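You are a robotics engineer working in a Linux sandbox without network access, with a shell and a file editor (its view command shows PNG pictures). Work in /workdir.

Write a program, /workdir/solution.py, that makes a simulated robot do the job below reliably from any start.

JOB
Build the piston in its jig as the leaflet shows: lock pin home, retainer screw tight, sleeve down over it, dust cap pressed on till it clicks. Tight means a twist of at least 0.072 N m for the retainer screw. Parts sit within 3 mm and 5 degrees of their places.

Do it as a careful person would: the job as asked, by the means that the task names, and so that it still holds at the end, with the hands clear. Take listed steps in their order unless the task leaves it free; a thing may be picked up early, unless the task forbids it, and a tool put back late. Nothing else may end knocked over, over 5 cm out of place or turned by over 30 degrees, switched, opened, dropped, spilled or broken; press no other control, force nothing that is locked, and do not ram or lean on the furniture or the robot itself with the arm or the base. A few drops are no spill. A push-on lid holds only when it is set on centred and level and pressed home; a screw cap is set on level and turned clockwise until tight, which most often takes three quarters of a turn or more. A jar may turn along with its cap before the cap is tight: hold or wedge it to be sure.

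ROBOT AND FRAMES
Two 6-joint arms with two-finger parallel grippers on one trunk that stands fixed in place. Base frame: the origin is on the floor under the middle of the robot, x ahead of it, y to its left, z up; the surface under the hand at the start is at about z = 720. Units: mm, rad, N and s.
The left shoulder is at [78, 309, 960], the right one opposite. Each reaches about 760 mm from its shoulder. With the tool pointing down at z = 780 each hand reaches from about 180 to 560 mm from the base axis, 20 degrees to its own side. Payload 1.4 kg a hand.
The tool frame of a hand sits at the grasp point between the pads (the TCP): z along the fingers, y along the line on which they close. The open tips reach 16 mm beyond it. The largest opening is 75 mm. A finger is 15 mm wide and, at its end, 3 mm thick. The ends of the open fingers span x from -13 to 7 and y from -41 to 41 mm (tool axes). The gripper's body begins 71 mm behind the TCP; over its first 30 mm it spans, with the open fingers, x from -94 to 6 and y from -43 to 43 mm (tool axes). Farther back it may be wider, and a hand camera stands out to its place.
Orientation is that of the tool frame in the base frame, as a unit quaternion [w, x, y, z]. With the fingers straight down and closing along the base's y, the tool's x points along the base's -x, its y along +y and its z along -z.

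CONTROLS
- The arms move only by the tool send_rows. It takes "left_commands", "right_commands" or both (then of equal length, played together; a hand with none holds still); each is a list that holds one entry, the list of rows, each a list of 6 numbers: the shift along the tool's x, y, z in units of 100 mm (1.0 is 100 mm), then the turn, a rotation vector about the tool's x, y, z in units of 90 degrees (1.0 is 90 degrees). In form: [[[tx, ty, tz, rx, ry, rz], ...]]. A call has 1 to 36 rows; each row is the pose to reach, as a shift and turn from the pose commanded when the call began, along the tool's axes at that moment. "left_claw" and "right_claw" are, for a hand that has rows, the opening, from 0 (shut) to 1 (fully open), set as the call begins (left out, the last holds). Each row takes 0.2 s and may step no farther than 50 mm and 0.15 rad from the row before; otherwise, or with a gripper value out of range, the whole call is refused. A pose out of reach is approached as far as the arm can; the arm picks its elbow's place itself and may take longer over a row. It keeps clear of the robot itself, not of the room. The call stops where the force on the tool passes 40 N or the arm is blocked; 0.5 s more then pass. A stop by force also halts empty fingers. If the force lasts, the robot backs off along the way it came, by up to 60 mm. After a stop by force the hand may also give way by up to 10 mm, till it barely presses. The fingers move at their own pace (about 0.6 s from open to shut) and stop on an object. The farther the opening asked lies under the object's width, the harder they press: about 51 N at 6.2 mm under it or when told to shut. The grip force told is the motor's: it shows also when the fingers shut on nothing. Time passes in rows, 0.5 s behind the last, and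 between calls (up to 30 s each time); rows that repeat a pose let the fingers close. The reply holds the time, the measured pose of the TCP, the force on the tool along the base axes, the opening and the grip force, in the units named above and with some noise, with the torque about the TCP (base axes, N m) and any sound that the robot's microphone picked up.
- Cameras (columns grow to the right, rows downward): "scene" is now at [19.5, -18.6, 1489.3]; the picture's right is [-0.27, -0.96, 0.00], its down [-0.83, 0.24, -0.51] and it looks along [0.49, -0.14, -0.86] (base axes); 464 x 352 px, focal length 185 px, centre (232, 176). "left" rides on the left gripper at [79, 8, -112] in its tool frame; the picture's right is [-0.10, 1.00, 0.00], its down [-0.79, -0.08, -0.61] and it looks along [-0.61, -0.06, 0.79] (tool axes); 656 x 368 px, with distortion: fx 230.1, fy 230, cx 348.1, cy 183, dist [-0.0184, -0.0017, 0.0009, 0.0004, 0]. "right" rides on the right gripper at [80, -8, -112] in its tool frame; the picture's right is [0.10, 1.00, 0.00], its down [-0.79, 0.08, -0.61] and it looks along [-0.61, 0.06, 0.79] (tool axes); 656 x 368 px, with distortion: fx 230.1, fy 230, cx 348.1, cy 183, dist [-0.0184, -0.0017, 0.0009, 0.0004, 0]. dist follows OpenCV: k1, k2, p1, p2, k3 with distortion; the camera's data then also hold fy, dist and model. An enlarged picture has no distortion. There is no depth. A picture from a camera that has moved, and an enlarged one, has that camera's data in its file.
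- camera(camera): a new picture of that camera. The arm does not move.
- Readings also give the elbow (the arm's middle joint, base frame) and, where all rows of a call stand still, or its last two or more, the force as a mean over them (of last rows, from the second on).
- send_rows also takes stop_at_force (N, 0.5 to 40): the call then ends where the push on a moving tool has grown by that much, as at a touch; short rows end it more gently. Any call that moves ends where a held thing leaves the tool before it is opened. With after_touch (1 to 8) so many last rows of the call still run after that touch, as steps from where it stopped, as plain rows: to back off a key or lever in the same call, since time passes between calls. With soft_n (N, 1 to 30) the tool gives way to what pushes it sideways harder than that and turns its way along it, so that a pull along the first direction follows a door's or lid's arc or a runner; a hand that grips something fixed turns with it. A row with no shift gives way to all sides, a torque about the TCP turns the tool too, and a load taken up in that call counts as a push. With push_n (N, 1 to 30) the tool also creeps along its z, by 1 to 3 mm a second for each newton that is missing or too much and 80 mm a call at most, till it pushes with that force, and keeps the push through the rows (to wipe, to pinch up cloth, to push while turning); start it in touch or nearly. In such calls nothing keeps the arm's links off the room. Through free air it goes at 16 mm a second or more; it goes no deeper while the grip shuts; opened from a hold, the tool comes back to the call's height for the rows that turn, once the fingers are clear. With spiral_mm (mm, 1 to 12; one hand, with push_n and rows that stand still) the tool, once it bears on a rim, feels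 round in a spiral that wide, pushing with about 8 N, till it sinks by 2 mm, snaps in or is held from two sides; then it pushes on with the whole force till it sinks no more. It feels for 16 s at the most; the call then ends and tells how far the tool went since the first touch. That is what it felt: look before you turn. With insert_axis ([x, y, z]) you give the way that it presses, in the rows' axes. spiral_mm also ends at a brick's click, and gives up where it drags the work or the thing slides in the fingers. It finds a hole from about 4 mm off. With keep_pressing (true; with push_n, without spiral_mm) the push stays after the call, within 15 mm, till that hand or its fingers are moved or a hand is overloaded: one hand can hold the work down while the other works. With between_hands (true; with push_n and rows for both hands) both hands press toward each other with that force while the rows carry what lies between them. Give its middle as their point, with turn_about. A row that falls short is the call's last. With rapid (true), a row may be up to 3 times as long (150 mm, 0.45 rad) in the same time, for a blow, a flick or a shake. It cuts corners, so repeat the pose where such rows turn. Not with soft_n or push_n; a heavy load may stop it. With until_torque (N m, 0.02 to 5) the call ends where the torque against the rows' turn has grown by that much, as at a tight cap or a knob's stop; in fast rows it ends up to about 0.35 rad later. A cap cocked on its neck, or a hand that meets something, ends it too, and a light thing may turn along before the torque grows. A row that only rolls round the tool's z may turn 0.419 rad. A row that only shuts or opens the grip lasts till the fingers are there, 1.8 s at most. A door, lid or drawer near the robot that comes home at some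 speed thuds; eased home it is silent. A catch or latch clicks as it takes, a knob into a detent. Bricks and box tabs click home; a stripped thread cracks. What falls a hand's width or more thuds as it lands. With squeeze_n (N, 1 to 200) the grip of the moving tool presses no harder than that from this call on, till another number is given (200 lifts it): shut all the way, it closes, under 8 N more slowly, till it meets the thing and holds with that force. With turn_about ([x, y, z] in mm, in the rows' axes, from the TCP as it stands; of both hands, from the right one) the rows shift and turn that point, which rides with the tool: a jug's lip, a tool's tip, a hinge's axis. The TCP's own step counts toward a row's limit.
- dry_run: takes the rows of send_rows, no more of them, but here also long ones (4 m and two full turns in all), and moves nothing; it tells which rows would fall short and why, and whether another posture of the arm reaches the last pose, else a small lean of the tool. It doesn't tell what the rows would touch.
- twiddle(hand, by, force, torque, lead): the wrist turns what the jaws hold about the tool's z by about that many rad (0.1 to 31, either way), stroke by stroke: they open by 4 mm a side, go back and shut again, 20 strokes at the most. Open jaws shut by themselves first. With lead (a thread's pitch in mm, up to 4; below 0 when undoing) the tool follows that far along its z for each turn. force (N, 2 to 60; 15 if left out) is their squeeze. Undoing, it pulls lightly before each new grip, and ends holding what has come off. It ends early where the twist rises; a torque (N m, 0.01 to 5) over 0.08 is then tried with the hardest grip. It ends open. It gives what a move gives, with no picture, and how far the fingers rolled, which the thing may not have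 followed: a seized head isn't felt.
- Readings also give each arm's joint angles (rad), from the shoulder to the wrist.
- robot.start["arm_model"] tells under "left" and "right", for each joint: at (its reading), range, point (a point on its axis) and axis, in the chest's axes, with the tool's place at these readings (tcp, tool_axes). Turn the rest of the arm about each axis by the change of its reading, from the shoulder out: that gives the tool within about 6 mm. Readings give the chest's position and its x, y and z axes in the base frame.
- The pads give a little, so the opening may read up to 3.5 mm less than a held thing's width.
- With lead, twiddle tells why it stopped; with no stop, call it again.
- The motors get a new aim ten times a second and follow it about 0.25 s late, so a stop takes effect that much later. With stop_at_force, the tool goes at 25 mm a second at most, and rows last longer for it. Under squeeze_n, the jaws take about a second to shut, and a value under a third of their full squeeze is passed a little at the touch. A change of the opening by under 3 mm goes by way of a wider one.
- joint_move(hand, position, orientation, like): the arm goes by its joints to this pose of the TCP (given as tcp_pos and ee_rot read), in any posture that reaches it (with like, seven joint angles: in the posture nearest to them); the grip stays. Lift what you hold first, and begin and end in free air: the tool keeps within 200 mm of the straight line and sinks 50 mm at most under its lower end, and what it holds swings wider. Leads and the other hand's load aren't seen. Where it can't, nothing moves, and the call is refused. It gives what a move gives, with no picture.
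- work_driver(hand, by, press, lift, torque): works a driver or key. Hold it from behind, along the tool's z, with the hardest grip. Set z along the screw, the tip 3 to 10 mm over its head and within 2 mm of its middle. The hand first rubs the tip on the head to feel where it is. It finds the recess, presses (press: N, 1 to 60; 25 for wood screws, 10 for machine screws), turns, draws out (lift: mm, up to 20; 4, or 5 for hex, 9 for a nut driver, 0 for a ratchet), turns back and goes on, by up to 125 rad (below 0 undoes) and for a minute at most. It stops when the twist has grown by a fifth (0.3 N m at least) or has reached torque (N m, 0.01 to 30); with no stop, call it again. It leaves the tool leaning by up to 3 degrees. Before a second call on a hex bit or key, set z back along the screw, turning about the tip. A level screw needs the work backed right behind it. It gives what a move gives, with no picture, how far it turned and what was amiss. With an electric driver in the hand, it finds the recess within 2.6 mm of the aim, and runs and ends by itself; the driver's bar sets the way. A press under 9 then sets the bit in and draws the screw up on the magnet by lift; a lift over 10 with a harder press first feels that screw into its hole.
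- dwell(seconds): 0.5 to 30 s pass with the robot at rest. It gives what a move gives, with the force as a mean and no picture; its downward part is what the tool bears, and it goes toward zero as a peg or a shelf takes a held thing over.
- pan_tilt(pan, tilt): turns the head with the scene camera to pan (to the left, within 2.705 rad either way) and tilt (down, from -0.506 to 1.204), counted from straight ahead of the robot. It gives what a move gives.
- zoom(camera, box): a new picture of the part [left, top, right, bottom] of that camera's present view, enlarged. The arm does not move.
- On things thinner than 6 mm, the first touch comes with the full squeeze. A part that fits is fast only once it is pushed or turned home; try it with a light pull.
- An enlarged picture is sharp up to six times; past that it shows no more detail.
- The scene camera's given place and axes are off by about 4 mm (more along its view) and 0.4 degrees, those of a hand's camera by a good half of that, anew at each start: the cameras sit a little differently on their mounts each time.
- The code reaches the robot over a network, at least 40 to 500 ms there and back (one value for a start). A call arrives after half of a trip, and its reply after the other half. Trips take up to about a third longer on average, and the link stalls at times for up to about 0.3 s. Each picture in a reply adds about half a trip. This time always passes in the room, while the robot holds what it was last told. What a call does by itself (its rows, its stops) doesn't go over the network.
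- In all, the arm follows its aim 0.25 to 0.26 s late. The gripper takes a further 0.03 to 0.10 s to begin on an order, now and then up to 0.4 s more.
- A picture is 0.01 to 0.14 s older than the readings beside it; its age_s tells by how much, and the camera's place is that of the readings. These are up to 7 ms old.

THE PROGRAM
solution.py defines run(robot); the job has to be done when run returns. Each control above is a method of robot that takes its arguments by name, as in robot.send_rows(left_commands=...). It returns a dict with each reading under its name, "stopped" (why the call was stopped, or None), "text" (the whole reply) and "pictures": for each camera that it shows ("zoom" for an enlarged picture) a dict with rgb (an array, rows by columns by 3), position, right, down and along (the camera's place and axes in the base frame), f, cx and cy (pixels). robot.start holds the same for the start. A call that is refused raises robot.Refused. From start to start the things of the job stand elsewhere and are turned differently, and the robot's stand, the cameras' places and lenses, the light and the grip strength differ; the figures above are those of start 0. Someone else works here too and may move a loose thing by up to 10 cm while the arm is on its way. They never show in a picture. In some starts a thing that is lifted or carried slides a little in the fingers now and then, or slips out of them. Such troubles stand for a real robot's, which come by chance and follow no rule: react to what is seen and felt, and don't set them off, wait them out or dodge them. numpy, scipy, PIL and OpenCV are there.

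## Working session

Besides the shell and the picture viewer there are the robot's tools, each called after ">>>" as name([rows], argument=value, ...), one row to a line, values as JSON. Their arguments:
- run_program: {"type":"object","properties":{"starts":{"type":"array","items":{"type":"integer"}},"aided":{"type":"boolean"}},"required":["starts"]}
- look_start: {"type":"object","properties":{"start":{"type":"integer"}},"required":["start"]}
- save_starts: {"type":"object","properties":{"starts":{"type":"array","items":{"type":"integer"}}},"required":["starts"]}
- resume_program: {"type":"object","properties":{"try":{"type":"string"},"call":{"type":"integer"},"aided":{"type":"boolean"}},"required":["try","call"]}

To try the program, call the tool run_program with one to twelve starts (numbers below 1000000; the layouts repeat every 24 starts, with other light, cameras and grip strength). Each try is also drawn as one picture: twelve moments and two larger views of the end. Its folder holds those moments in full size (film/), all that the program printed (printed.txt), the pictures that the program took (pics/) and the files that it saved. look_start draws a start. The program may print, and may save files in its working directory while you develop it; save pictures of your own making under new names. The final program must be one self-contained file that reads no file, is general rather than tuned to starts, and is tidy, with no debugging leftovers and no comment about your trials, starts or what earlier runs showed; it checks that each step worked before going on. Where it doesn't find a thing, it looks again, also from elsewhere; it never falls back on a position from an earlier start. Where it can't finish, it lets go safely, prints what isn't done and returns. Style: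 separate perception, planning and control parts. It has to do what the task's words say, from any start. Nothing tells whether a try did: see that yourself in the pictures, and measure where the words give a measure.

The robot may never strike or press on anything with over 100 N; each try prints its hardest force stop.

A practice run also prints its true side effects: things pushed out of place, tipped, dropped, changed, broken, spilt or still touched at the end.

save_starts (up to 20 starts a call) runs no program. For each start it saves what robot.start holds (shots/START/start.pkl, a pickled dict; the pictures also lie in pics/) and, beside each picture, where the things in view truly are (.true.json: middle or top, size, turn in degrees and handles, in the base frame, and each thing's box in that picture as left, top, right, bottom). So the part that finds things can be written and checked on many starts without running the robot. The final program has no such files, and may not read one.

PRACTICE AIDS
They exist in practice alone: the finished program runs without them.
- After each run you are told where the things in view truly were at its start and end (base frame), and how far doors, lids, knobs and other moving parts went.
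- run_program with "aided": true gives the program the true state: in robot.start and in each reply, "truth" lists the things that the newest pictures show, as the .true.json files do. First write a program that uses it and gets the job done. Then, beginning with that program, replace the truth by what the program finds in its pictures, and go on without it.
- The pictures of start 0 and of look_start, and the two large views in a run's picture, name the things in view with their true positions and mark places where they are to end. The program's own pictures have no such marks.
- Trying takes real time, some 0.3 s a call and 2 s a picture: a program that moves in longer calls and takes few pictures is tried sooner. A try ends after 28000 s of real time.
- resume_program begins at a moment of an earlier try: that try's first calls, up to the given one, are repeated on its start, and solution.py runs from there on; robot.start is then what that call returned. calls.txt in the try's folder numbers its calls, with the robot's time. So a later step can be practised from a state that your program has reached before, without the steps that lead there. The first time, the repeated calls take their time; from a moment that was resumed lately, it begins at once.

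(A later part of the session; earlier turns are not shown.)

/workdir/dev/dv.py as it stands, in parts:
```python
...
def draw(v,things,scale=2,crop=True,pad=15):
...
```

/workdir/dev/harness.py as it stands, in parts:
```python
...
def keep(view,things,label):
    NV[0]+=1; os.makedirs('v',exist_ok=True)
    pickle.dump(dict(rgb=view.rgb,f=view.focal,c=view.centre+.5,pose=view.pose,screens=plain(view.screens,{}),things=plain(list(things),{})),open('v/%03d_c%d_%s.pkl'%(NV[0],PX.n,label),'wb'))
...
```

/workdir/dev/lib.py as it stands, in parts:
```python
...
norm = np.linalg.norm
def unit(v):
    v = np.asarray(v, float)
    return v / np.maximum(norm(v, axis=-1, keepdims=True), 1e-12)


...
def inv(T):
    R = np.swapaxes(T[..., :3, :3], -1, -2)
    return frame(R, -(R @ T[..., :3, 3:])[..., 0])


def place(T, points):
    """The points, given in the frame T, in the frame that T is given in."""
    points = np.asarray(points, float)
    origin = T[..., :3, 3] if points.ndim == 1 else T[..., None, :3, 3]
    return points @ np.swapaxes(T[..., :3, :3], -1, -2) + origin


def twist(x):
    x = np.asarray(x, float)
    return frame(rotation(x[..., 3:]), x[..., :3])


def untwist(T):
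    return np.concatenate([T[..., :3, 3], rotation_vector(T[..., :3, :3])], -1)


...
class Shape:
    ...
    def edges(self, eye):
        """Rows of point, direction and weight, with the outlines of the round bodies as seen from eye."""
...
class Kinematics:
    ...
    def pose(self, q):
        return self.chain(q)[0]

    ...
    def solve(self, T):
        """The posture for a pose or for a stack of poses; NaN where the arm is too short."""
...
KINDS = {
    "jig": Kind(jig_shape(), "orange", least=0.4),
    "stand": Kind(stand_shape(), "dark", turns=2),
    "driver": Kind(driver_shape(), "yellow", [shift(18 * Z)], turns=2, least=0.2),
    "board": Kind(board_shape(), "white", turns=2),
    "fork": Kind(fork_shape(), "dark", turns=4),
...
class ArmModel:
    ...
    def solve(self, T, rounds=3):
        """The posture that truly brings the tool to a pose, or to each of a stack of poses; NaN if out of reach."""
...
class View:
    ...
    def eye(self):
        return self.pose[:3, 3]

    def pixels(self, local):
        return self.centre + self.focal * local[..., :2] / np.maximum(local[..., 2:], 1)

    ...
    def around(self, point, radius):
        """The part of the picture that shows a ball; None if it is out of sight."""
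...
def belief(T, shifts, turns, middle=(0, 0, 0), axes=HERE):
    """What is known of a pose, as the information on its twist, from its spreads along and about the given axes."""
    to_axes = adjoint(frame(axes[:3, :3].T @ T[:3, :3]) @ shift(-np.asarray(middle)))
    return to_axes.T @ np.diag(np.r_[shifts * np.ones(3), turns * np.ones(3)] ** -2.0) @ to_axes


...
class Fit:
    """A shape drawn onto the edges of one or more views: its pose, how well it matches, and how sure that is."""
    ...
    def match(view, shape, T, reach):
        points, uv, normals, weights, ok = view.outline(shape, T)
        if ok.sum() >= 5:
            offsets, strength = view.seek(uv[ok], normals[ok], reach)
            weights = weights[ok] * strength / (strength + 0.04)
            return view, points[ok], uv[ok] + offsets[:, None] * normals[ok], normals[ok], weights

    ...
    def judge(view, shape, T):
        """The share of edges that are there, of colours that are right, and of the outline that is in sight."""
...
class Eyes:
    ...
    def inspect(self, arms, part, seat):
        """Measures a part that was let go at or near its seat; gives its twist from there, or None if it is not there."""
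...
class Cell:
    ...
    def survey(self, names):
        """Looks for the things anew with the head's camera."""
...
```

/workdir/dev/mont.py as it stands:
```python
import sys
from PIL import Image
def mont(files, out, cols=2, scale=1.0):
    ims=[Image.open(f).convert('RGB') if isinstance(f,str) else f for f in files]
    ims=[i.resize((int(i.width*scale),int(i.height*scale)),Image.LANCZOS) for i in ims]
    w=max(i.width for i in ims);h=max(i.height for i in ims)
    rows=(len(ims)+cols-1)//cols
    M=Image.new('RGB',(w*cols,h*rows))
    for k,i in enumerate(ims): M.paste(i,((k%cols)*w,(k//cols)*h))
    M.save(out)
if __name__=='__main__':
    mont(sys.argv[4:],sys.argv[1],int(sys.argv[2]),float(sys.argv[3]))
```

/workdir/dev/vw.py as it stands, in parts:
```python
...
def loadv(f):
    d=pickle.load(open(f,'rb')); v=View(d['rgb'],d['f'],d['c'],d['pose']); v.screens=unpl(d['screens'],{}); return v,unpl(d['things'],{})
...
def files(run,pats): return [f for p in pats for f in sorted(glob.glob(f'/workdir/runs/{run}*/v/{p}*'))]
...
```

```bash
cd /workdir; cat dev/vw.py dev/z.py dev/dv.py dev/off.py; ls runs; ls runs/022_start0 runs/022_start0/v | tail -80; grep -n "" runs/022_start0/printed.txt | sed -n '/checkpoint seal/,$p' | cut -c1-200 | head -70
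```

```text
"""python3 vw.py rundir pattern... [-c cols] [-s scale] [-n no overlay]  -> /tmp/a.png"""
from dv import *
import sys,lib
def unpl(p,memo):
    k=p[0]
    if k=='shape': return KINDS[p[1]].shape
    if k=='dict': return {a:unpl(b,memo) for a,b in p[1].items()}
    if k in('list','tuple'): return (list if k=='list' else tuple)(unpl(v,memo) for v in p[1])
    if k=='ref': return memo[p[1]]
    if k=='proxy': return None
    if k=='obj':
        o=memo[p[2]]=object.__new__(getattr(lib,p[1])); vars(o).update(unpl(p[3],memo)); return o
    return p[1]
def loadv(f):
    d=pickle.load(open(f,'rb')); v=View(d['rgb'],d['f'],d['c'],d['pose']); v.screens=unpl(d['screens'],{}); return v,unpl(d['things'],{})
def loadck(f): return unpl(pickle.load(open(f,'rb'))[1],{})
def files(run,pats): return [f for p in pats for f in sorted(glob.glob(f'/workdir/runs/{run}*/v/{p}*'))]
if __name__=='__main__':
    a=sys.argv[1:]; o={'-c':2,'-s':1.}
    for k in o:
        if k in a: i=a.index(k); o[k]=type(o[k])(a[i+1]); del a[i:i+2]
    no='-n' in a; crop='-k' in a; a=[x for x in a if x not in('-n','-k')]; ims=[]
    for f in files(a[0],a[1:]):
        v,th=loadv(f); print(f.split('/')[-1],end=' ')
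        if crop:
            ims.append(draw(v,th,o['-s'],True) if not no else draw(v,th,o['-s'],True))
        else: ims.append(draw(v,[] if no else th,o['-s'],False))
    if crop: sheet(ims,cols=o['-c'],size=1300//o['-c'])
    else: mont(ims,'/tmp/a.png',o['-c'])
"""python3 z.py run pat x y z radius [scale] [-n]: crop around a point of the jig frame"""
from vw import *
a=sys.argv[1:]; no='-n' in a; a=[x for x in a if x!='-n']; ims=[]
P=np.array(list(map(float,a[2:5]))); R=float(a[5]); cols=int(a[6]) if len(a)>6 else 2
for f in files(a[0],a[1].split(',')):
    v,th=loadv(f); jig=[T for s,T in v.screens if s is KINDS['jig'].shape][0]; p=place(jig,P); w=v.around(p,R)
    if w is None: continue
    s=1300/cols/max(w.size); im=draw(w,[] if no else th,s,False)
    up=w.project(p+Z)-w.project(p); ims.append(im.rotate(np.degrees(np.arctan2(up[0],-up[1])),Image.BICUBIC)); print(f.split('/')[-1],end=' ')
mont(ims,'/tmp/a.png',cols)
"""dev helpers on top of lib.py"""
from lib import *
import pickle,glob,inspect,time
from PIL import Image
from mont import mont
np.set_printoptions(precision=2,suppress=True,linewidth=190)
def campose(p): return frame(Rotation.from_matrix(np.array([p["right"],p["down"],p["along"]]).T).as_matrix(),p["position"])
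def mkview(p): return View(p['rgb'],p['f'],(p['cx'],p['cy']),campose(p))
def load(f): return mkview(pickle.load(open(f,'rb')))
JIG={0:(530,-150),7:(530,-150),8:(530,-150),9:(530,-150),1:(580,-200),2:(480,-150),5:(480,-150),3:(530,50),4:(530,-100),11:(530,-100),6:(480,-100),10:(480,0)}
def jigpose(s): return shift([JIG[s][0]-10,JIG[s][1],720])
def survey(s):
    d=pickle.load(open(f'/workdir/runs/015_start{s}/survey.pkl','rb')); t=d['tiles']
    v=mkview(dict(t[0],rgb=np.vstack([np.hstack([x['rgb'] for x in t[i:i+3]]) for i in (0,3)])))
    return v,{x['name'].split()[-1]:x for x in d['truth']},d
def draw(v,things,scale=2,crop=True,pad=15):
    im=cv2.resize(v.rgb,None,fx=scale,fy=scale,interpolation=cv2.INTER_CUBIC); U=[]
    for k,(shape,T) in enumerate(things):
        _,uv,n,W,ok=v.outline(shape,T); uv=uv[ok]; U.append(uv)
        for p in (uv+.5)*scale-.5: cv2.circle(im,(int(round(p[0])),int(round(p[1]))),1 if scale>2.5 else 0,[(255,255,0),(0,255,255),(255,0,255)][k%3],-1)
    U=np.vstack(U) if U else []
    if crop and len(U):
        lo=np.maximum((U.min(0)-pad)*scale,0).astype(int); hi=((U.max(0)+pad)*scale).astype(int); im=im[lo[1]:hi[1],lo[0]:hi[0]]
    return Image.fromarray(im)
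def sheet(ims,out='/tmp/a.png',cols=5,size=300):
    mont([i.resize((max(1,int(i.width*size/max(i.size))),max(1,int(i.height*size/max(i.size)))),Image.LANCZOS) for i in ims],out,cols)
def bundle(make,free,views,Ts,priors,reaches=(6,4,3,2.5,2,2),psig=2.,par=None):
    """shape parameters shared, one pose per view (priors: information matrices)"""
    par=dict({k:p.default for k,p in inspect.signature(make).parameters.items()},**(par or {})); p0=dict(par); free=free or list(par); Ts=list(Ts); T0=list(Ts); F=len(free)
    for reach in reaches:
        sh=make(**par); H=np.eye(F)/psig**2; b=np.array([p0[f]-par[f] for f in free])/psig**2; others=[]; keep=[]
        for f in free:
            for e in (.01,-.01):
                o=make(**{**par,f:par[f]+e})
                if len(o.edges(np.ones(3)*99))==len(sh.edges(np.ones(3)*99)): break
            others.append((o,e))
        for k,(v,T) in enumerate(zip(views,Ts)):
            T=Ts[k]=Fit([v],sh,T,priors[k],(reach,),T0[k]).pose; m=Fit.match(v,sh,T,reach)
            if not m: continue
            _,P,px,n,w=m; M=inv(v.pose)@T; eye=inv(M)[:3,3]; E=sh.edges(eye)[:,:3]
            i=np.array([np.abs(E-p).sum(1).argmin() for p in P]); L=place(M,P); r=((px-v.pixels(L))*n).sum(1)
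            a=np.c_[n,-(n*L[:,:2]).sum(1)/L[:,2]]*v.focal/L[:,2:]@M[:3,:3]
            J=np.c_[np.array([((o.edges(eye)[i,:3]-P)/e*a).sum(1) for o,e in others]).T,a,np.cross(P,a)]
            w=.25*w/(1+(r/(.35*reach))**2)**2; A=J.T@(J*w[:,None]); g=J.T@(w*r); A[F:,F:]+=priors[k]; g[F:]-=priors[k]@untwist(inv(T0[k])@T)
            S=np.linalg.solve(A[F:,F:],A[F:,:F]); H+=A[:F,:F]-A[:F,F:]@S; b+=g[:F]-S.T@g[F:]; keep.append((k,S))
        x=np.linalg.solve(H,b)
        for j,f in enumerate(free): par[f]+=x[j]
        for k,S in keep: Ts[k]=Ts[k]@twist(-S@x)
    sd=np.sqrt(np.diag(np.linalg.inv(H))); sh=make(**par)
    print(make.__name__,', '.join(f"{f}={par[f]:.2f}" for f in free),'\n  sd',sd,'edges',np.array([Fit.judge(v,sh,T)[0] for v,T in zip(views,Ts)]))
    return par,Ts
def register(v,T0,reach=40):
    sh=jig_shape(); c=T0[:3,3]
    P=slide(v,sh,shift(c)@spin(v.pose[:3,2],np.array([-4,0,4])*DEG),reach)
    if not P: return None
    f=max((Fit([v],sh,T,belief(T,15,.1),(12,10,8,6,4,3,2,2)) for T in P[:2]),key=lambda f:f.score)
    return f
"""offline cell from the surveys"""
from dv import *
import os,types
def offcell(s,fresh=False):
    v,t,d=survey(s); r=types.SimpleNamespace(start=d['start']); c=Cell(r)
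    for a in c.arms: a.q=c.parking(a); a.aim=a.q.copy()
    f=f'/workdir/dev/poses{s}.pkl'
    if fresh or not os.path.exists(f):
        c.eyes.overview=lambda n: v; c.survey(KINDS); pickle.dump(c.bench.poses,open(f,'wb'))
    c.bench.add('leaflet',*find_leaflet(v)); c.bench.poses=pickle.load(open(f,'rb'))
    jig=c.bench.poses['jig']; c.bench.poses['jig']=shift([*jig[:2,3],TABLE])@spin(Z,bearing(jig[:3,0]))
    return c
002_start1
003_start1
005_start4
006_start4
007_start10
007_start4
007_start6
008_start4
009_start4
010_start4
011_start4
012_start1
012_start3
012_start7
013_start4
013_start7
014_start4
015_start0
015_start1
015_start10
015_start11
015_start2
015_start3
015_start4
015_start5
015_start6
015_start7
015_start8
015_start9
016_start4
017_start0
018_start0
019_start4
020_start0
021_start0
022_start0
161_c468_me_retainer_r.pkl
162_c468_me_retainer_r.pkl
163_c468_me_retainer_l.pkl
164_c468_me_retainer_l.pkl
165_c473_me_retainer_r.pkl
166_c473_me_retainer_r.pkl
167_c473_me_retainer_l.pkl
168_c473_me_retainer_l.pkl
169_c480_me_retainer_r.pkl
170_c480_me_retainer_r.pkl
171_c480_me_retainer_l.pkl
172_c480_me_retainer_l.pkl
173_c489_me_retainer_r.pkl
174_c489_me_retainer_r.pkl
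175_c489_me_retainer_l.pkl
176_c489_me_retainer_l.pkl
177_c496_me_retainer_r.pkl
178_c496_me_retainer_r.pkl
179_c496_me_retainer_l.pkl
180_c496_me_retainer_l.pkl
181_c506_me_retainer_r.pkl
182_c506_me_retainer_r.pkl
183_c506_me_retainer_l.pkl
184_c506_me_retainer_l.pkl
185_c513_me_retainer_r.pkl
186_c513_me_retainer_r.pkl
187_c513_me_retainer_l.pkl
188_c513_me_retainer_l.pkl
189_c523_me_retainer_r.pkl
190_c523_me_retainer_r.pkl
191_c523_me_retainer_l.pkl
192_c523_me_retainer_l.pkl
193_c533_me_retainer_r.pkl
194_c533_me_retainer_r.pkl
195_c533_me_retainer_l.pkl
196_c533_me_retainer_l.pkl
197_c540_me_retainer_r.pkl
198_c540_me_retainer_r.pkl
199_c540_me_retainer_l.pkl
200_c540_me_retainer_l.pkl
201_c549_me_retainer_r.pkl
202_c549_me_retainer_r.pkl
203_c549_me_retainer_l.pkl
204_c549_me_retainer_l.pkl
205_c554_me_retainer_r.pkl
206_c554_me_retainer_r.pkl
207_c554_me_retainer_l.pkl
208_c554_me_retainer_l.pkl
209_c561_me_retainer_r.pkl
210_c561_me_retainer_r.pkl
211_c561_me_retainer_l.pkl
212_c561_me_retainer_l.pkl
213_c575_me_retainer_r.pkl
214_c575_me_retainer_r.pkl
215_c575_me_retainer_l.pkl
216_c575_me_retainer_l.pkl
217_c582_me_retainer_r.pkl
218_c582_me_retainer_r.pkl
219_c582_me_retainer_l.pkl
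220_c582_me_retainer_l.pkl
221_c596_me_retainer_r.pkl
222_c596_me_retainer_r.pkl
223_c596_me_retainer_l.pkl
224_c596_me_retainer_l.pkl
225_c613_me_retainer_r.pkl
226_c613_me_retainer_r.pkl
227_c613_me_retainer_l.pkl
228_c613_me_retainer_l.pkl
229_c623_me_retainer_r.pkl
230_c623_me_retainer_r.pkl
231_c623_me_retainer_l.pkl
232_c623_me_retainer_l.pkl
233_c637_me_retainer_r.pkl
234_c637_me_retainer_r.pkl
235_c637_me_retainer_l.pkl
236_c637_me_retainer_l.pkl
237_c648_me_retainer_r.pkl
238_c648_me_retainer_r.pkl
239_c648_me_retainer_l.pkl
240_c648_me_retainer_l.pkl
342:== checkpoint seal call 428 t 925 cpu 131
343:[428 925s] choose retainer right hold 0 seat cost 2.6 spare 18 tilt 19 slope 0 | tilt 18 slope 1
344:[430 936s] jaws r 75.0 -> 75.1
345:[432 940s] examine retainer right True moved [-0.9   0.73  0.  ] turn [-0.17  0.04  0.04] dz 1.4 scores [0.69]
346:[433 943s] line r off [ 0.63 -0.2   3.54] rot [ 0.03 -0.57 -0.01]
347:[434 945s] line r off [-0.56 -0.02 -0.04] rot [ 0.12  0.06 -0.07]
348:[436 950s] line_up True lead 1 miss [ 0.34  0.01 -0.27 -0.18 -0.09  0.29]
349:[437 952s] advance () off [-0.86 -0.19 -0.39] rot [ 0.35  0.35 -0.47]
350:[438 955s] jaws r 0 -> 43.1
351:[439 957s] line r off [ 1.36 -0.43  1.17] rot [-0.   -0.06 -0.04]
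352:[440 957s]   load retainer 1 edges [0.44] change [-1.7  -5.19 -0.02] [ 0.65 -0.38  1.5 ] w 43.1
353:== checkpoint has_retainer call 440 t 957 cpu 131
354:[443 974s]   reg right 0.73 [-0.88  1.26  2.58  0.12  0.    0.11]
355:[445 974s]   reg left 0.70 [-2.13 -0.8  -2.09 -0.01  0.34 -0.14]
356:[446 974s]   seated seal edges [0.58 0.49] at [ 1.05  0.32 87.32] axis [ 1.39 -0.75 57.27]
357:[446 974s]   load retainer 2 edges [0.67 0.5 ] change [-2.7   4.95  0.15] [-0.85 -0.33  2.25] w 43.1
358:[446 974s] measure retainer tip [-0.79 -0.35 18.45] axis [ 5.46 -1.05] spin 0.1
359:[447 983s] line r off [ 0.5   0.75 -1.44] rot [-0.12  0.36 -0.29]
360:[450 990s] line r off [-0.2   1.2  -1.41] rot [ 0.2  -0.05 -0.18]
361:[455 1003s] line_up True lead 1 miss [-0.74  0.56  0.3   0.37  0.43  1.11]
362:[456 1003s]   reg right 0.70 [-1.13  0.22  0.12 -0.03  0.13  0.07]
363:[458 1003s]   reg left 0.71 [ 0.28  0.15 -0.09 -0.1   0.07  0.1 ]
364:[459 1003s]   seated seal edges [0.59 0.49] at [ 0.84  0.33 87.21] axis [ 1.37 -0.74 57.27]
365:[459 1003s]   load retainer 2 edges [0.75 0.45] change [0.11 0.04 0.  ] [ 0.27  0.12 -0.18] w 43.1
366:[459 1003s] measure retainer tip [ 1.73 -1.91  7.57] axis [-0.69  0.63] spin -1.2
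367:[464 1018s] line_up True lead 1 miss [ 1.08 -0.19  0.02  0.16  0.46  0.56]
368:[465 1018s]   reg right 0.73 [-0.05  0.61  0.12 -0.02 -0.04  0.08]
369:[467 1018s]   reg left 0.73 [ 0.03  0.3  -0.22 -0.05  0.07  0.08]
370:[468 1018s]   seated seal edges [0.52 0.46] at [ 1.04  0.23 87.25] axis [ 1.38 -0.74 57.27]
371:[468 1018s]   load retainer 2 edges [0.69 0.48] change [-0.04  0.    0.  ] [-0.26 -0.13  0.2 ] w 43.1
372:[468 1018s] measure retainer tip [-0.18 -0.59  7.05] axis [-0.67  0.6 ] spin -0.7
373:[469 1022s] line_up True lead 1 miss [ 0.59 -0.3   0.17 -0.12  0.47  0.09]
374:[470 1022s]   reg right 0.74 [ 0.15  0.19  0.09  0.01 -0.04 -0.02]
375:[472 1022s]   reg left 0.73 [ 0.03  0.1  -0.01 -0.03  0.02  0.02]
376:[473 1022s]   seated seal edges [0.61 0.51] at [ 0.86  0.15 87.2 ] axis [ 1.36 -0.73 57.27]
377:[473 1022s]   load retainer 2 edges [0.68 0.42] change [0.17 0.17 0.  ] [-0.17 -0.05  0.16] w 43.1
378:[473 1022s] measure retainer tip [ 0.64 -0.44  7.38] axis [-0.83  0.19] spin -0.1
379:[473 1022s] line_up False lead 1 miss [ 0.38  0.72  0.07 -0.25  0.29  0.09]
380:[474 1026s] advance (1.5,) off [1.18 0.16 6.18] rot [ 0.26 -0.78  0.02]
381:[475 1028s] advance (4,) off [1.49 0.6  6.28] rot [ 0.25 -0.72  0.05]
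382:[476 1030s]   lean F 0.0 off [0.74 0.72 0.54] rot [-0.11  0.24  0.09] read [-4.6 -1.5 -0.8]
383:[476 1030s] feed True left -1.5
384:[477 1030s]   reg right 0.72 [ 0.3   0.52 -0.28 -0.   -0.07  0.08]
385:[479 1030s]   reg left 0.73 [ 0.01 -0.15  0.32 -0.03 -0.03 -0.01]
386:[480 1030s]   seated seal edges [0.61 0.5 ] at [ 1.07  0.26 87.19] axis [ 1.35 -0.72 57.28]
387:[480 1030s]   load retainer 2 edges [0.62 0.43] change [-0.49 -0.46 -0.03] [-0.01 -0.16  0.11] w 43.1
388:[480 1030s] measure retainer tip [ 0.02 -0.38 10.14] axis [0.29 0.49] spin -0.1
389:[485 1046s] line_up True lead 1 miss [-0.76 -0.77  0.37  0.7  -0.09  0.18]
390:[486 1046s]   reg right 0.70 [-0.6  -0.2  -0.22 -0.08  0.07  0.03]
391:[488 1046s]   reg left 0.73 [ 0.06  0.09  0.05 -0.05  0.02  0.03]
392:[489 1046s]   seated seal edges [0.59 0.49] at [ 1.09  0.34 87.22] axis [ 1.36 -0.71 57.28]
393:[489 1046s]   load retainer 2 edges [0.69 0.47] change [ 0.33  0.34 -0.  ] [ 0.17  0.21 -0.24] w 43.1
394:[489 1046s] measure retainer tip [ 2.02 -0.85  7.37] axis [0.02 0.16] spin -0.3
395:[492 1056s] line_up True lead 1 miss [ 0.6  -0.99 -0.14 -0.01 -0.45  1.05]
396:[493 1056s]   reg right 0.71 [ 0.74 -0.    0.31  0.02 -0.12 -0.06]
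397:[495 1056s]   reg left 0.73 [ 0.1  -0.04  0.12 -0.05 -0.    0.02]
398:[496 1056s]   seated seal edges [0.61 0.45] at [ 1.09  0.2  87.18] axis [ 1.35 -0.69 57.28]
399:[496 1056s]   load retainer 2 edges [0.68 0.45] change [0.01 0.08 0.  ] [-0.13 -0.02  0.06] w 43.1
400:[496 1056s] measure retainer tip [1.04 0.36 7.63] axis [-0.01 -0.25] spin -1.0
401:[502 1073s] line_up True lead 1 miss [ 0.89  0.75 -0.18  0.13 -0.37 -0.52]
402:[503 1073s]   reg right 0.74 [-0.52 -0.68 -0.1  -0.06  0.09 -0.09]
403:[505 1073s]   reg left 0.73 [ 0.23  0.11 -0.01 -0.02 -0.01  0.03]
404:[506 1073s]   seated seal edges [0.57 0.45] at [ 1.05  0.11 87.17] axis [ 1.35 -0.68 57.28]
405:[506 1073s]   load retainer 2 edges [0.71 0.52] change [-0.04 -0.18 -0.  ] [ 0.25  0.09 -0.19] w 43.1
406:[506 1073s] measure retainer tip [ 1.54 -0.4   7.46] axis [-0.29  0.2 ] spin 0.6
407:[506 1073s] line_up False lead 1 miss [-1.08 -0.75  0.56  0.09 -0.11 -0.57]
408:[507 1077s] advance (1.5,) off [1.11 1.21 6.12] rot [-0.09 -0.22  0.68]
409:[508 1079s] advance (4,) off [1.36 1.49 5.97] rot [-0.15 -0.04  0.74]
410:[509 1081s]   lean F 0.0 off [ 0.56  0.32 -0.16] rot [ 0.16 -0.2  -0.49] read [ 3.5  1.1 -1.2]
411:[509 1081s] feed True left -0.9
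```

```bash
cd /workdir/dev; ls ../runs/022_start0/v | grep -E "retainer" | head -12; python3 vw.py 022 '*ex_retainer*' '*grip_retainer*' '*c446_me_retainer*' -c 2 -s 1
```

```text
151_c432_ex_retainer_r.pkl
152_c440_grip_retainer_r.pkl
153_c446_me_retainer_r.pkl
154_c446_me_retainer_r.pkl
155_c446_me_retainer_l.pkl
156_c446_me_retainer_l.pkl
157_c459_me_retainer_r.pkl
158_c459_me_retainer_r.pkl
159_c459_me_retainer_l.pkl
160_c459_me_retainer_l.pkl
161_c468_me_retainer_r.pkl
162_c468_me_retainer_r.pkl
151_c432_ex_retainer_r.pkl 152_c440_grip_retainer_r.pkl 153_c446_me_retainer_r.pkl 154_c446_me_retainer_r.pkl 155_c446_me_retainer_l.pkl 156_c446_me_retainer_l.pkl 
```

View /tmp/a.png

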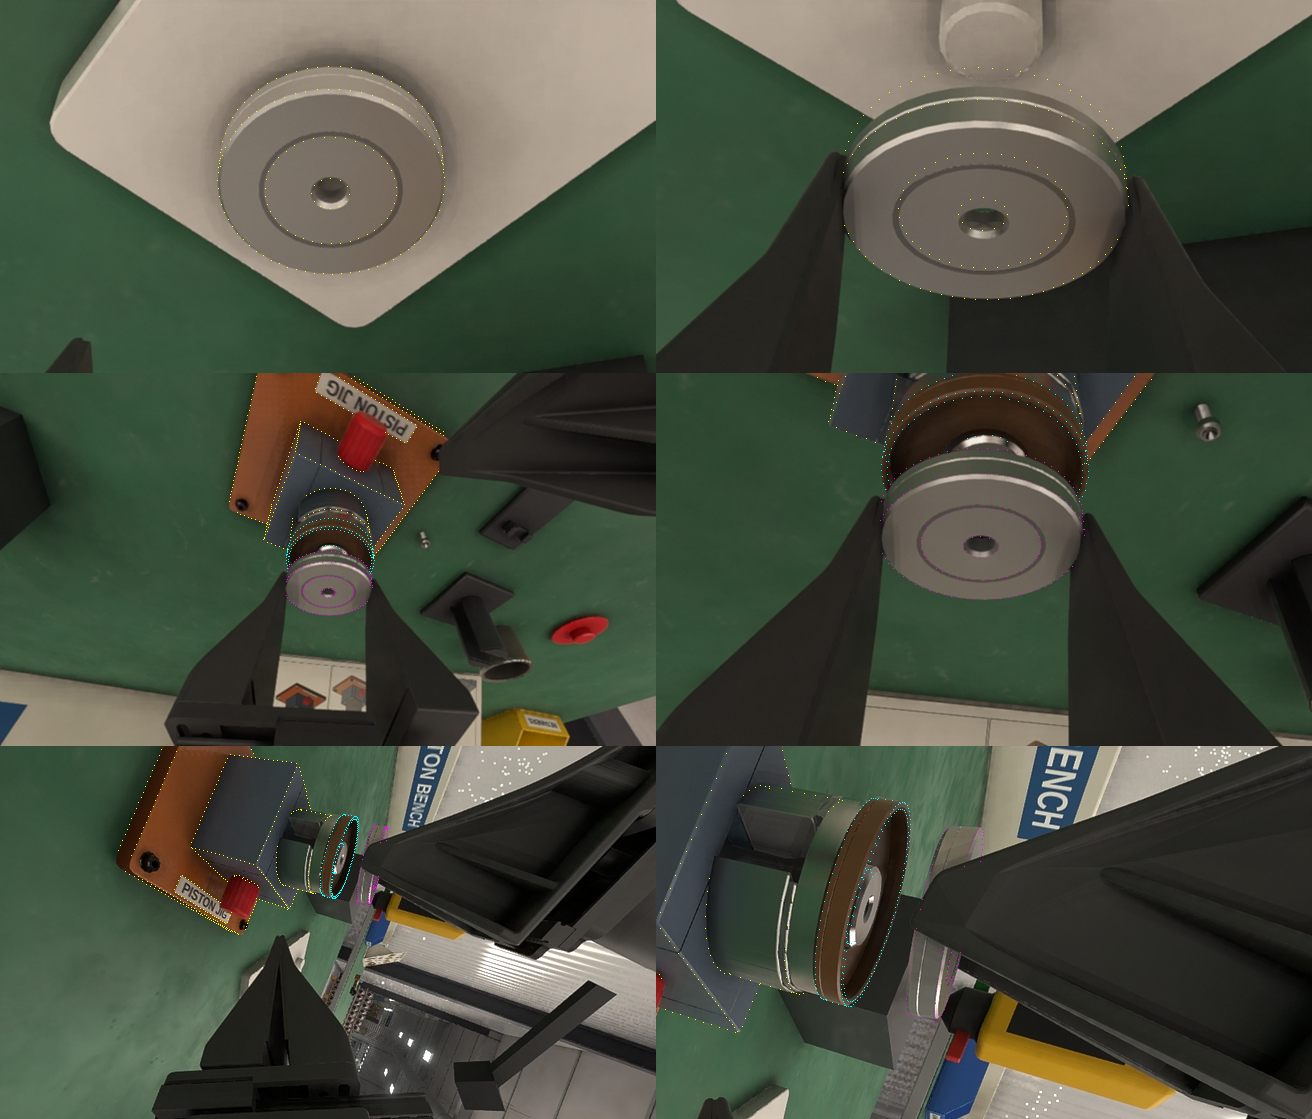

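```bash
cd /workdir/dev; cat > t12.py <<'E'
from vw import *
ims=[]
for f in files('022',['156_','160_','164_','168_']):
    v,th=loadv(f); hands=[(s,T) for s,T in v.screens if len(s.hulls)==5 and not s.prisms]
    h=hands[1]; scr=v.screens; v.screens=[]
    g=inv(h[1])@th[-1][1]; print('part in tool',g[:3,3],g[:3,2],'corner in part',place(inv(g),[6.6,0,16]),place(inv(g),[-5.8,0,16]))
    w=v.around(th[-1][1][:3,3],32); 
    ims.append(draw(w,[h,th[-1]],2.6,False))
mont(ims,'/tmp/a.png',2)
E
python3 t12.py; sed -n '430,442p' ../runs/022_start0/calls.txt | cut -c1-250
```

```text
part in tool [ 2.81 -0.14 16.72] [-0.34  0.01 -0.94] corner in part [-3.52  1.47 -0.6 ] [ 7.4  -2.66  3.58]
part in tool [ 2.59 -0.12 16.98] [-0.34  0.01 -0.94] corner in part [-3.81  1.55 -0.42] [ 7.12 -2.58  3.75]
part in tool [ 2.79 -0.15 16.7 ] [-0.34  0.01 -0.94] corner in part [-3.53  1.48 -0.62] [ 7.4  -2.65  3.55]
part in tool [ 2.91 -0.14 16.48] [-0.34  0.01 -0.94] corner in part [-3.36  1.4  -0.8 ] [ 7.56 -2.71  3.4 ]
430 935.5 s send_rows
431 940.0 s send_rows
432 940.2 s zoom
433 942.9 s send_rows
434 945.2 s send_rows
435 947.8 s send_rows
436 950.3 s send_rows
437 952.4 s send_rows
438 954.6 s send_rows
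439 957.1 s send_rows
440 957.4 s zoom
441 963.4 s send_rows
442 973.7 s send_rows
```

View /tmp/a.png

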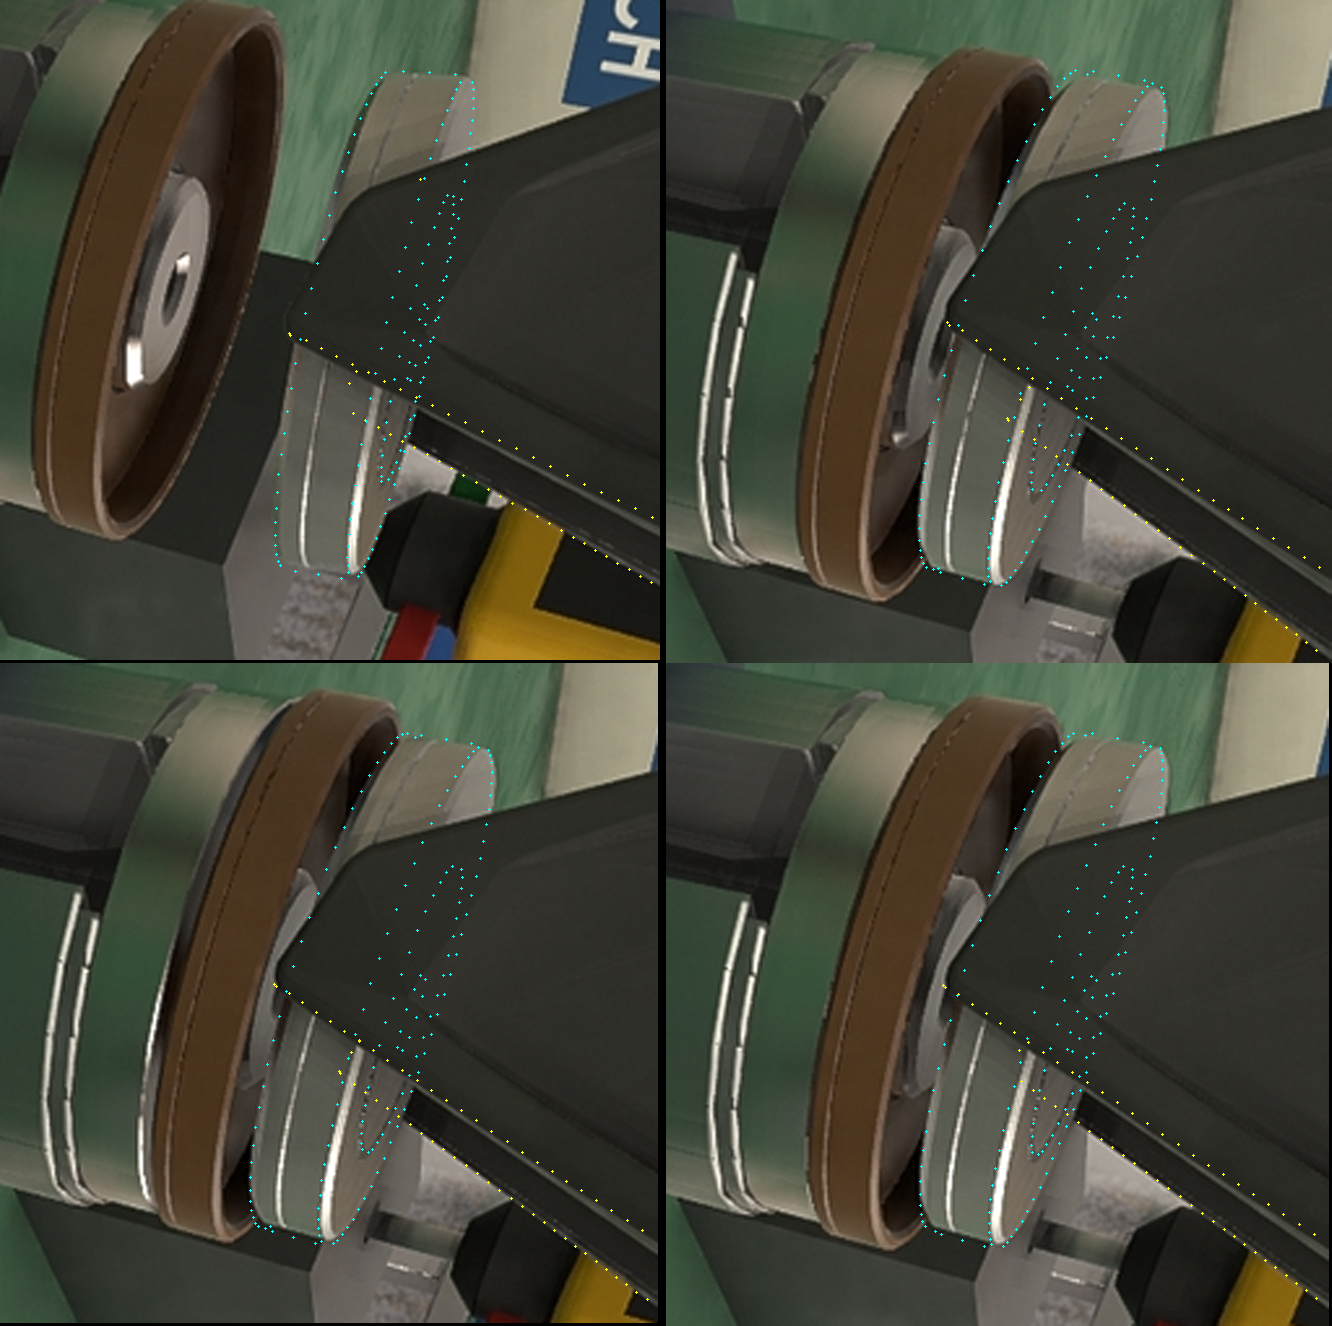

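```bash
cd /workdir/dev; cat > t13.py <<'E'
from vw import *
import json
for pat,name in (('*me_retainer_r','retainer'),('*me_seal_r','seal'),('*me_seal_l','seal'),('*me_rod_','rod'),('*me_pin_','pin')):
    out=[]
    for f in files('022',[pat])[1::2][:12]:
        v,th=loadv(f); s,T=th[-1]
        fit=Fit([v],s,T,belief(T,10,0.01))
        d=fit.pose[:3,3]-T[:3,3]; r=unit(T[:3,3]-v.eye)
        out.append([d@r,norm(T[:3,3]-v.eye),fit.edges])
    print(pat,np.array(out).T)
v,th=loadv(files('022',['151_'])[0]); s,T=th[0]; print(T,v.pose, norm(T[:3,3]-v.eye))
for h in (1,4,30):
    fit=Fit([v],s,T,belief(T,np.array([8,8,h]),0.012)); print(h,fit.pose[:3,3],fit.edges,np.sqrt(np.diag(np.linalg.inv(fit.information+belief(T,30,.012))))[:3])
_,t,d=survey(0)
for k in t: print(k,{a:b for a,b in t[k].items() if a not in('box',)})
E
python3 t13.py; tail -30 ../runs/022_start0/printed.txt | cut -c1-300
```

```text
*me_retainer_r [[  1.6    1.19   1.57   1.7    2.04   1.56   1.71   1.47   1.62   1.38   1.38   2.02]
 [150.1  150.45 150.09 149.85 149.72 150.06 149.93 150.25 149.81 150.22 150.16 149.57]
 [  0.78   0.82   0.81   0.81   0.8    0.82   0.82   0.81   0.77   0.81   0.81   0.79]]
*me_seal_r [[  0.66   0.79   0.7    0.1    0.34]
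 [149.6  149.76 149.81 149.73 149.77]
 [  0.54   0.52   0.53   0.54   0.59]]
*me_seal_l [[  3.41   0.28   0.24   0.82  -0.04]
 [222.13 222.65 221.94 222.36 222.74]
 [  0.48   0.51   0.49   0.5    0.62]]
*me_rod_ [[  1.15  -1.64  -1.37  -1.5    2.04  -2.16   2.6   -0.59   0.45  -1.35   0.01  -0.97]
 [145.8  239.58 145.86 237.97 145.73 236.48 145.34 237.63 146.06 237.61 145.78 235.69]
 [  0.46   0.48   0.46   0.49   0.48   0.49   0.44   0.49   0.44   0.52   0.47   0.52]]
*me_pin_ [[  0.87  -0.27   0.47   5.02   2.08  -0.21   2.13   0.15  -0.3   -0.81]
 [157.87 236.62 156.95 234.37 155.23 229.69 155.42 227.78 155.77 241.88]
 [  0.47   0.31   0.5    0.34   0.49   0.42   0.49   0.38   0.5    0.39]]
[[   1.      0.      0.    472.15]
 [  -0.      1.      0.   -420.33]
 [  -0.     -0.      1.    740.82]
 [   0.      0.      0.      1.  ]] [[   0.26    0.53    0.81  359.39]
 [   0.96   -0.12   -0.24 -389.48]
 [  -0.03    0.84   -0.54  890.65]
 [   0.      0.      0.      1.  ]] 190.04094869025482
1 [ 472.16 -420.35  740.79] 0.7465399184563413 [0.36 0.12 0.44]
4 [ 472.17 -420.35  740.78] 0.7468809173041474 [0.36 0.12 0.44]
30 [ 472.17 -420.35  740.78] 0.7471566243870859 [0.36 0.12 0.44]
rod {'name': 'piston rod', 'centre': [392.0, -110.0, 741.0], 'size': [47.0, 47.0, 78.0], 'yaw': 134.0, 'tilt': 86, 'foot_top_z': [715.0, 768.0]}
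pin {'name': 'lock pin', 'centre': [450.0, 129.0, 729.0], 'size': [22.0, 80.0, 22.0], 'yaw': -172.0, 'tilt': 6, 'foot_top_z': [714.0, 744.0]}
seal {'name': 'cup seal', 'centre': [421.0, -346.0, 745.0], 'size': [49.0, 49.0, 7.0], 'yaw': -57.0, 'tilt': 0, 'foot_top_z': [742.0, 749.0]}
retainer {'name': 'cup retainer', 'centre': [465.0, -413.0, 745.0], 'size': [44.0, 44.0, 8.0], 'yaw': -57.0, 'tilt': 0, 'foot_top_z': [741.0, 749.0]}
sleeve {'name': 'flanged sleeve', 'centre': [620.0, 140.0, 746.0], 'size': [59.0, 59.0, 52.0], 'yaw': -94.0, 'tilt': 0, 'foot_top_z': [720.0, 772.0]}
screw {'name': 'retainer screw', 'centre': [528.0, -54.0, 728.0], 'size': [9.0, 9.0, 16.0], 'yaw': 20.0, 'tilt': 0, 'foot_top_z': [720.0, 735.0]}
cap {'name': 'dust cap', 'centre': [557.0, 221.0, 730.0], 'size': [59.0, 58.0, 19.0], 'yaw': 96.0, 'tilt': 0, 'foot_top_z': [720.0, 739.0]}
board {'name': 'white seal board', 'centre': [435.0, -367.0, 733.0], 'size': [190.0, 90.0, 26.0], 'yaw': -57.0, 'tilt': 0, 'foot_top_z': [720.0, 746.0]}
screwdriver {'name': 'electric cross screwdriver', 'centre': [599.0, -400.0, 879.0], 'size': [42.0, 42.0, 134.0], 'yaw': -90.0, 'tilt': 0, 'foot_top_z': [812.0, 946.0]}
o {'name': 'way bar (green end pushed in: it drives in; red: o', 'centre': [594.0, -400.0, 828.0], 'moves': 'slides', 'axis': [-1.0, 0.0, -0.01], 'now': 5.0, 'shut_open': [-5.0, 5.0]}
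shaft {'name': 'electric cross screwdriver shaft', 'centre': [600.0, -400.0, 775.0], 'moves': 'turns', 'axis': [-0.01, 0.0, 1.0], 'pivot': [600.0, -400.0, 726.0], 'now': -0.0, 'shut_open': [0.0, 360.0]}
[636 1302s]   reg left 0.73 [ 0.07 -0.08 -0.07 -0.   -0.02 -0.01]
[637 1302s]   seated seal edges [0.64 0.37] at [ 1.54 -0.26 87.17] axis [ 1.29 -0.56 57.28]
[637 1302s]   load retainer 2 edges [0.7  0.52] change [-0.48 -0.16  0.  ] [ 0.08 -0.08  0.01] w 43.1
[637 1302s] measure retainer tip [1.49 0.3  6.82] axis [-0.3   0.54] spin -0.4
[644 1322s] line_up True lead 1 miss [-0.82 -0.45  0.64  0.6   1.06  0.29]
[645 1322s]   reg right 0.75 [-0.2   0.16 -0.02 -0.01  0.02 -0.05]
[647 1322s]   reg left 0.73 [ 0.09 -0.06 -0.03 -0.01 -0.01 -0.  ]
[648 1322s]   seated seal edges [0.6  0.43] at [ 1.33 -0.24 87.21] axis [ 1.29 -0.57 57.28]
[648 1322s]   load retainer 2 edges [0.71 0.53] change [ 0.02  0.05 -0.  ] [-0.    0.02 -0.01] w 43.1
[648 1322s] measure retainer tip [ 1.37 -0.79  6.71] axis [-0.85  1.27] spin -0.3
[654 1340s] line_up True lead 1 miss [-0.43 -0.55  0.38  0.49  1.14 -0.41]
[655 1342s] advance (1.5,) off [1.55 0.72 6.1 ] rot [-0.37 -1.5   0.41]
[656 1344s] advance (4,) off [1.79 0.23 6.1 ] rot [-0.43 -1.51  0.38]
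[657 1346s]   lean F 0.0 off [ 0.19  0.22 -2.19] rot [-0.09  0.04 -0.15] read [-4.7 -1.8  0.2]
[658 1350s]   lean F 1.0 off [7.27 5.99 9.13] rot [ 1.   -1.9   0.09] read [ 2.3  0.9 -0.9]
[658 1350s] feed True left -10.0
Traceback (most recent call last):
  File "solution.py", line 2141, in run
    for n in ('rod','pin','seal','retainer','screw'): build(c,h,n)
                                                      ~~~~~^^^^^^^
  File "solution.py", line 2133, in build
    p=PARTS[n]; m=h.fetch(p); save('has_'+n,c); obs=h.insert(m,p); save('in_'+n,c)
                                                    ~~~~~~~~^^^^^
  File "solution.py", line 2000, in insert
    raise Trouble(f"the {part.name} does not go in")
<run_path>.Trouble: the retainer does not go in
```

```bash
cd /workdir/dev; cat > b2.py <<'E'
"""multi-view bundle: python3 b2.py"""
from vw import *
def bundle2(make,free,groups,Ts,reaches=(5,4,3,2.5,2,2),psig=1.,par=None,pri=(2,.03)):
    par=dict({k:p.default for k,p in inspect.signature(make).parameters.items()},**(par or {})); p0=dict(par); free=free or list(par); Ts=list(Ts); T0=list(Ts); F=len(free)
    for reach in reaches:
        sh=make(**par); H=np.eye(F)/psig**2; b=np.array([p0[f]-par[f] for f in free])/psig**2; others=[]; keep=[]
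        for f in free:
            for e in (.01,-.01):
                o=make(**{**par,f:par[f]+e})
                if len(o.edges(np.ones(3)*99))==len(sh.edges(np.ones(3)*99)): break
            others.append((o,e))
        for k,vs in enumerate(groups):
            prior=belief(T0[k],*pri); T=Ts[k]=Fit(vs,sh,Ts[k],prior,(reach,),T0[k]).pose
            A=np.zeros((F+6,F+6)); g=np.zeros(F+6)
            for v in vs:
                m=Fit.match(v,sh,T,reach)
                if not m: continue
                _,P,px,n,w=m; M=inv(v.pose)@T; eye=inv(M)[:3,3]; E=sh.edges(eye)[:,:3]
                i=np.array([np.abs(E-p).sum(1).argmin() for p in P]); L=place(M,P); r=((px-v.pixels(L))*n).sum(1)
                a=np.c_[n,-(n*L[:,:2]).sum(1)/L[:,2]]*v.focal/L[:,2:]@M[:3,:3]
                J=np.c_[np.array([((o.edges(eye)[i,:3]-P)/e*a).sum(1) for o,e in others]).T,a,np.cross(P,a)]
                w=.25*w/(1+(r/(.35*reach))**2)**2; A+=J.T@(J*w[:,None]); g+=J.T@(w*r)
            A[F:,F:]+=prior; g[F:]-=prior@untwist(inv(T0[k])@T)
            S=np.linalg.solve(A[F:,F:],A[F:,:F]); H+=A[:F,:F]-A[:F,F:]@S; b+=g[:F]-S.T@g[F:]; keep.append((k,S))
        x=np.linalg.solve(H,b)
        for j,f in enumerate(free): par[f]+=x[j]
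        for k,S in keep: Ts[k]=Ts[k]@twist(-S@x)
    sd=np.sqrt(np.diag(np.linalg.inv(H))); sh=make(**par)
    print(make.__name__,', '.join(f"{f}={par[f]:.2f}" for f in free),'\n  sd',sd,'edges',np.mean([[Fit.judge(v,sh,T)[0] for v in vs] for vs,T in zip(groups,Ts)],0))
    return par,Ts
def pairs(run,pat,name,n=8):
    fs=files(run,[pat]); G=[];Ts=[]; s0=KINDS[name].shape
    calls=sorted({f.split('/')[-1].split('_')[1] for f in fs})
    for c in calls[::max(1,len(calls)//n)]:
        x=[f for f in fs if '_'+c+'_' in f]
        if len(x)!=4: continue
        vs=[loadv(f) for f in x[1::2]]; T=[T for s,T in vs[0][1] if s is s0][-1]
        for v,_ in vs: v.screens=[(s,U) for s,U in v.screens if s is not s0]
        G.append([v for v,_ in vs]); Ts.append(T)
    return G,Ts
if __name__=='__main__':
    G,T=pairs('022','*me_retainer*','retainer'); bundle2(retainer_shape,['radius','low','top','groove','hole'],G,T)
    G,T=pairs('022','*me_seal*','seal'); G2,T2=pairs('022','*me_retainer*','seal',4); bundle2(seal_shape,['outer','inner','height','hole','floor','foot'],G+G2,T+T2)
    G,T=pairs('022','*me_rod*','rod'); G2,T2=pairs('022','*me_seal*','rod',4); bundle2(rod_shape,['disc','thick','boss','top','drop','eye','half','race','hub','bore','tap'],G+G2,T+T2)
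    G,T=pairs('022','*me_pin*','pin'); bundle2(pin_shape,None,G,T)
E
time python3 b2.py
```

```text
retainer_shape radius=22.11, low=0.65, top=7.76, groove=12.94, hole=3.78 
  sd [0.03 0.05 0.05 0.04 0.04] edges [0.82 0.48]
seal_shape outer=24.32, inner=22.73, height=6.75, hole=9.17, floor=2.31, foot=24.30 
  sd [0.04 0.06 0.07 0.09 0.11 0.05] edges [0.59 0.47]
rod_shape disc=23.54, thick=6.95, boss=8.45, top=11.86, drop=46.41, eye=19.63, half=6.11, race=13.15, hub=8.25, bore=6.03, tap=2.95 
  sd [0.04 0.04 0.1  0.07 0.05 0.03 0.04 0.05 0.06 0.13 0.17] edges [0.51 0.55]
pin_shape shaft=5.31, length=56.74, point=4.23, knob=11.25, back=23.38, chamfer=1.50, face=10.01 
  sd [0.07 0.35 0.38 0.06 0.16 0.14 0.06] edges [0.48 0.38]
real	1m26.013s
user	0m43.172s
sys	0m24.422s
```

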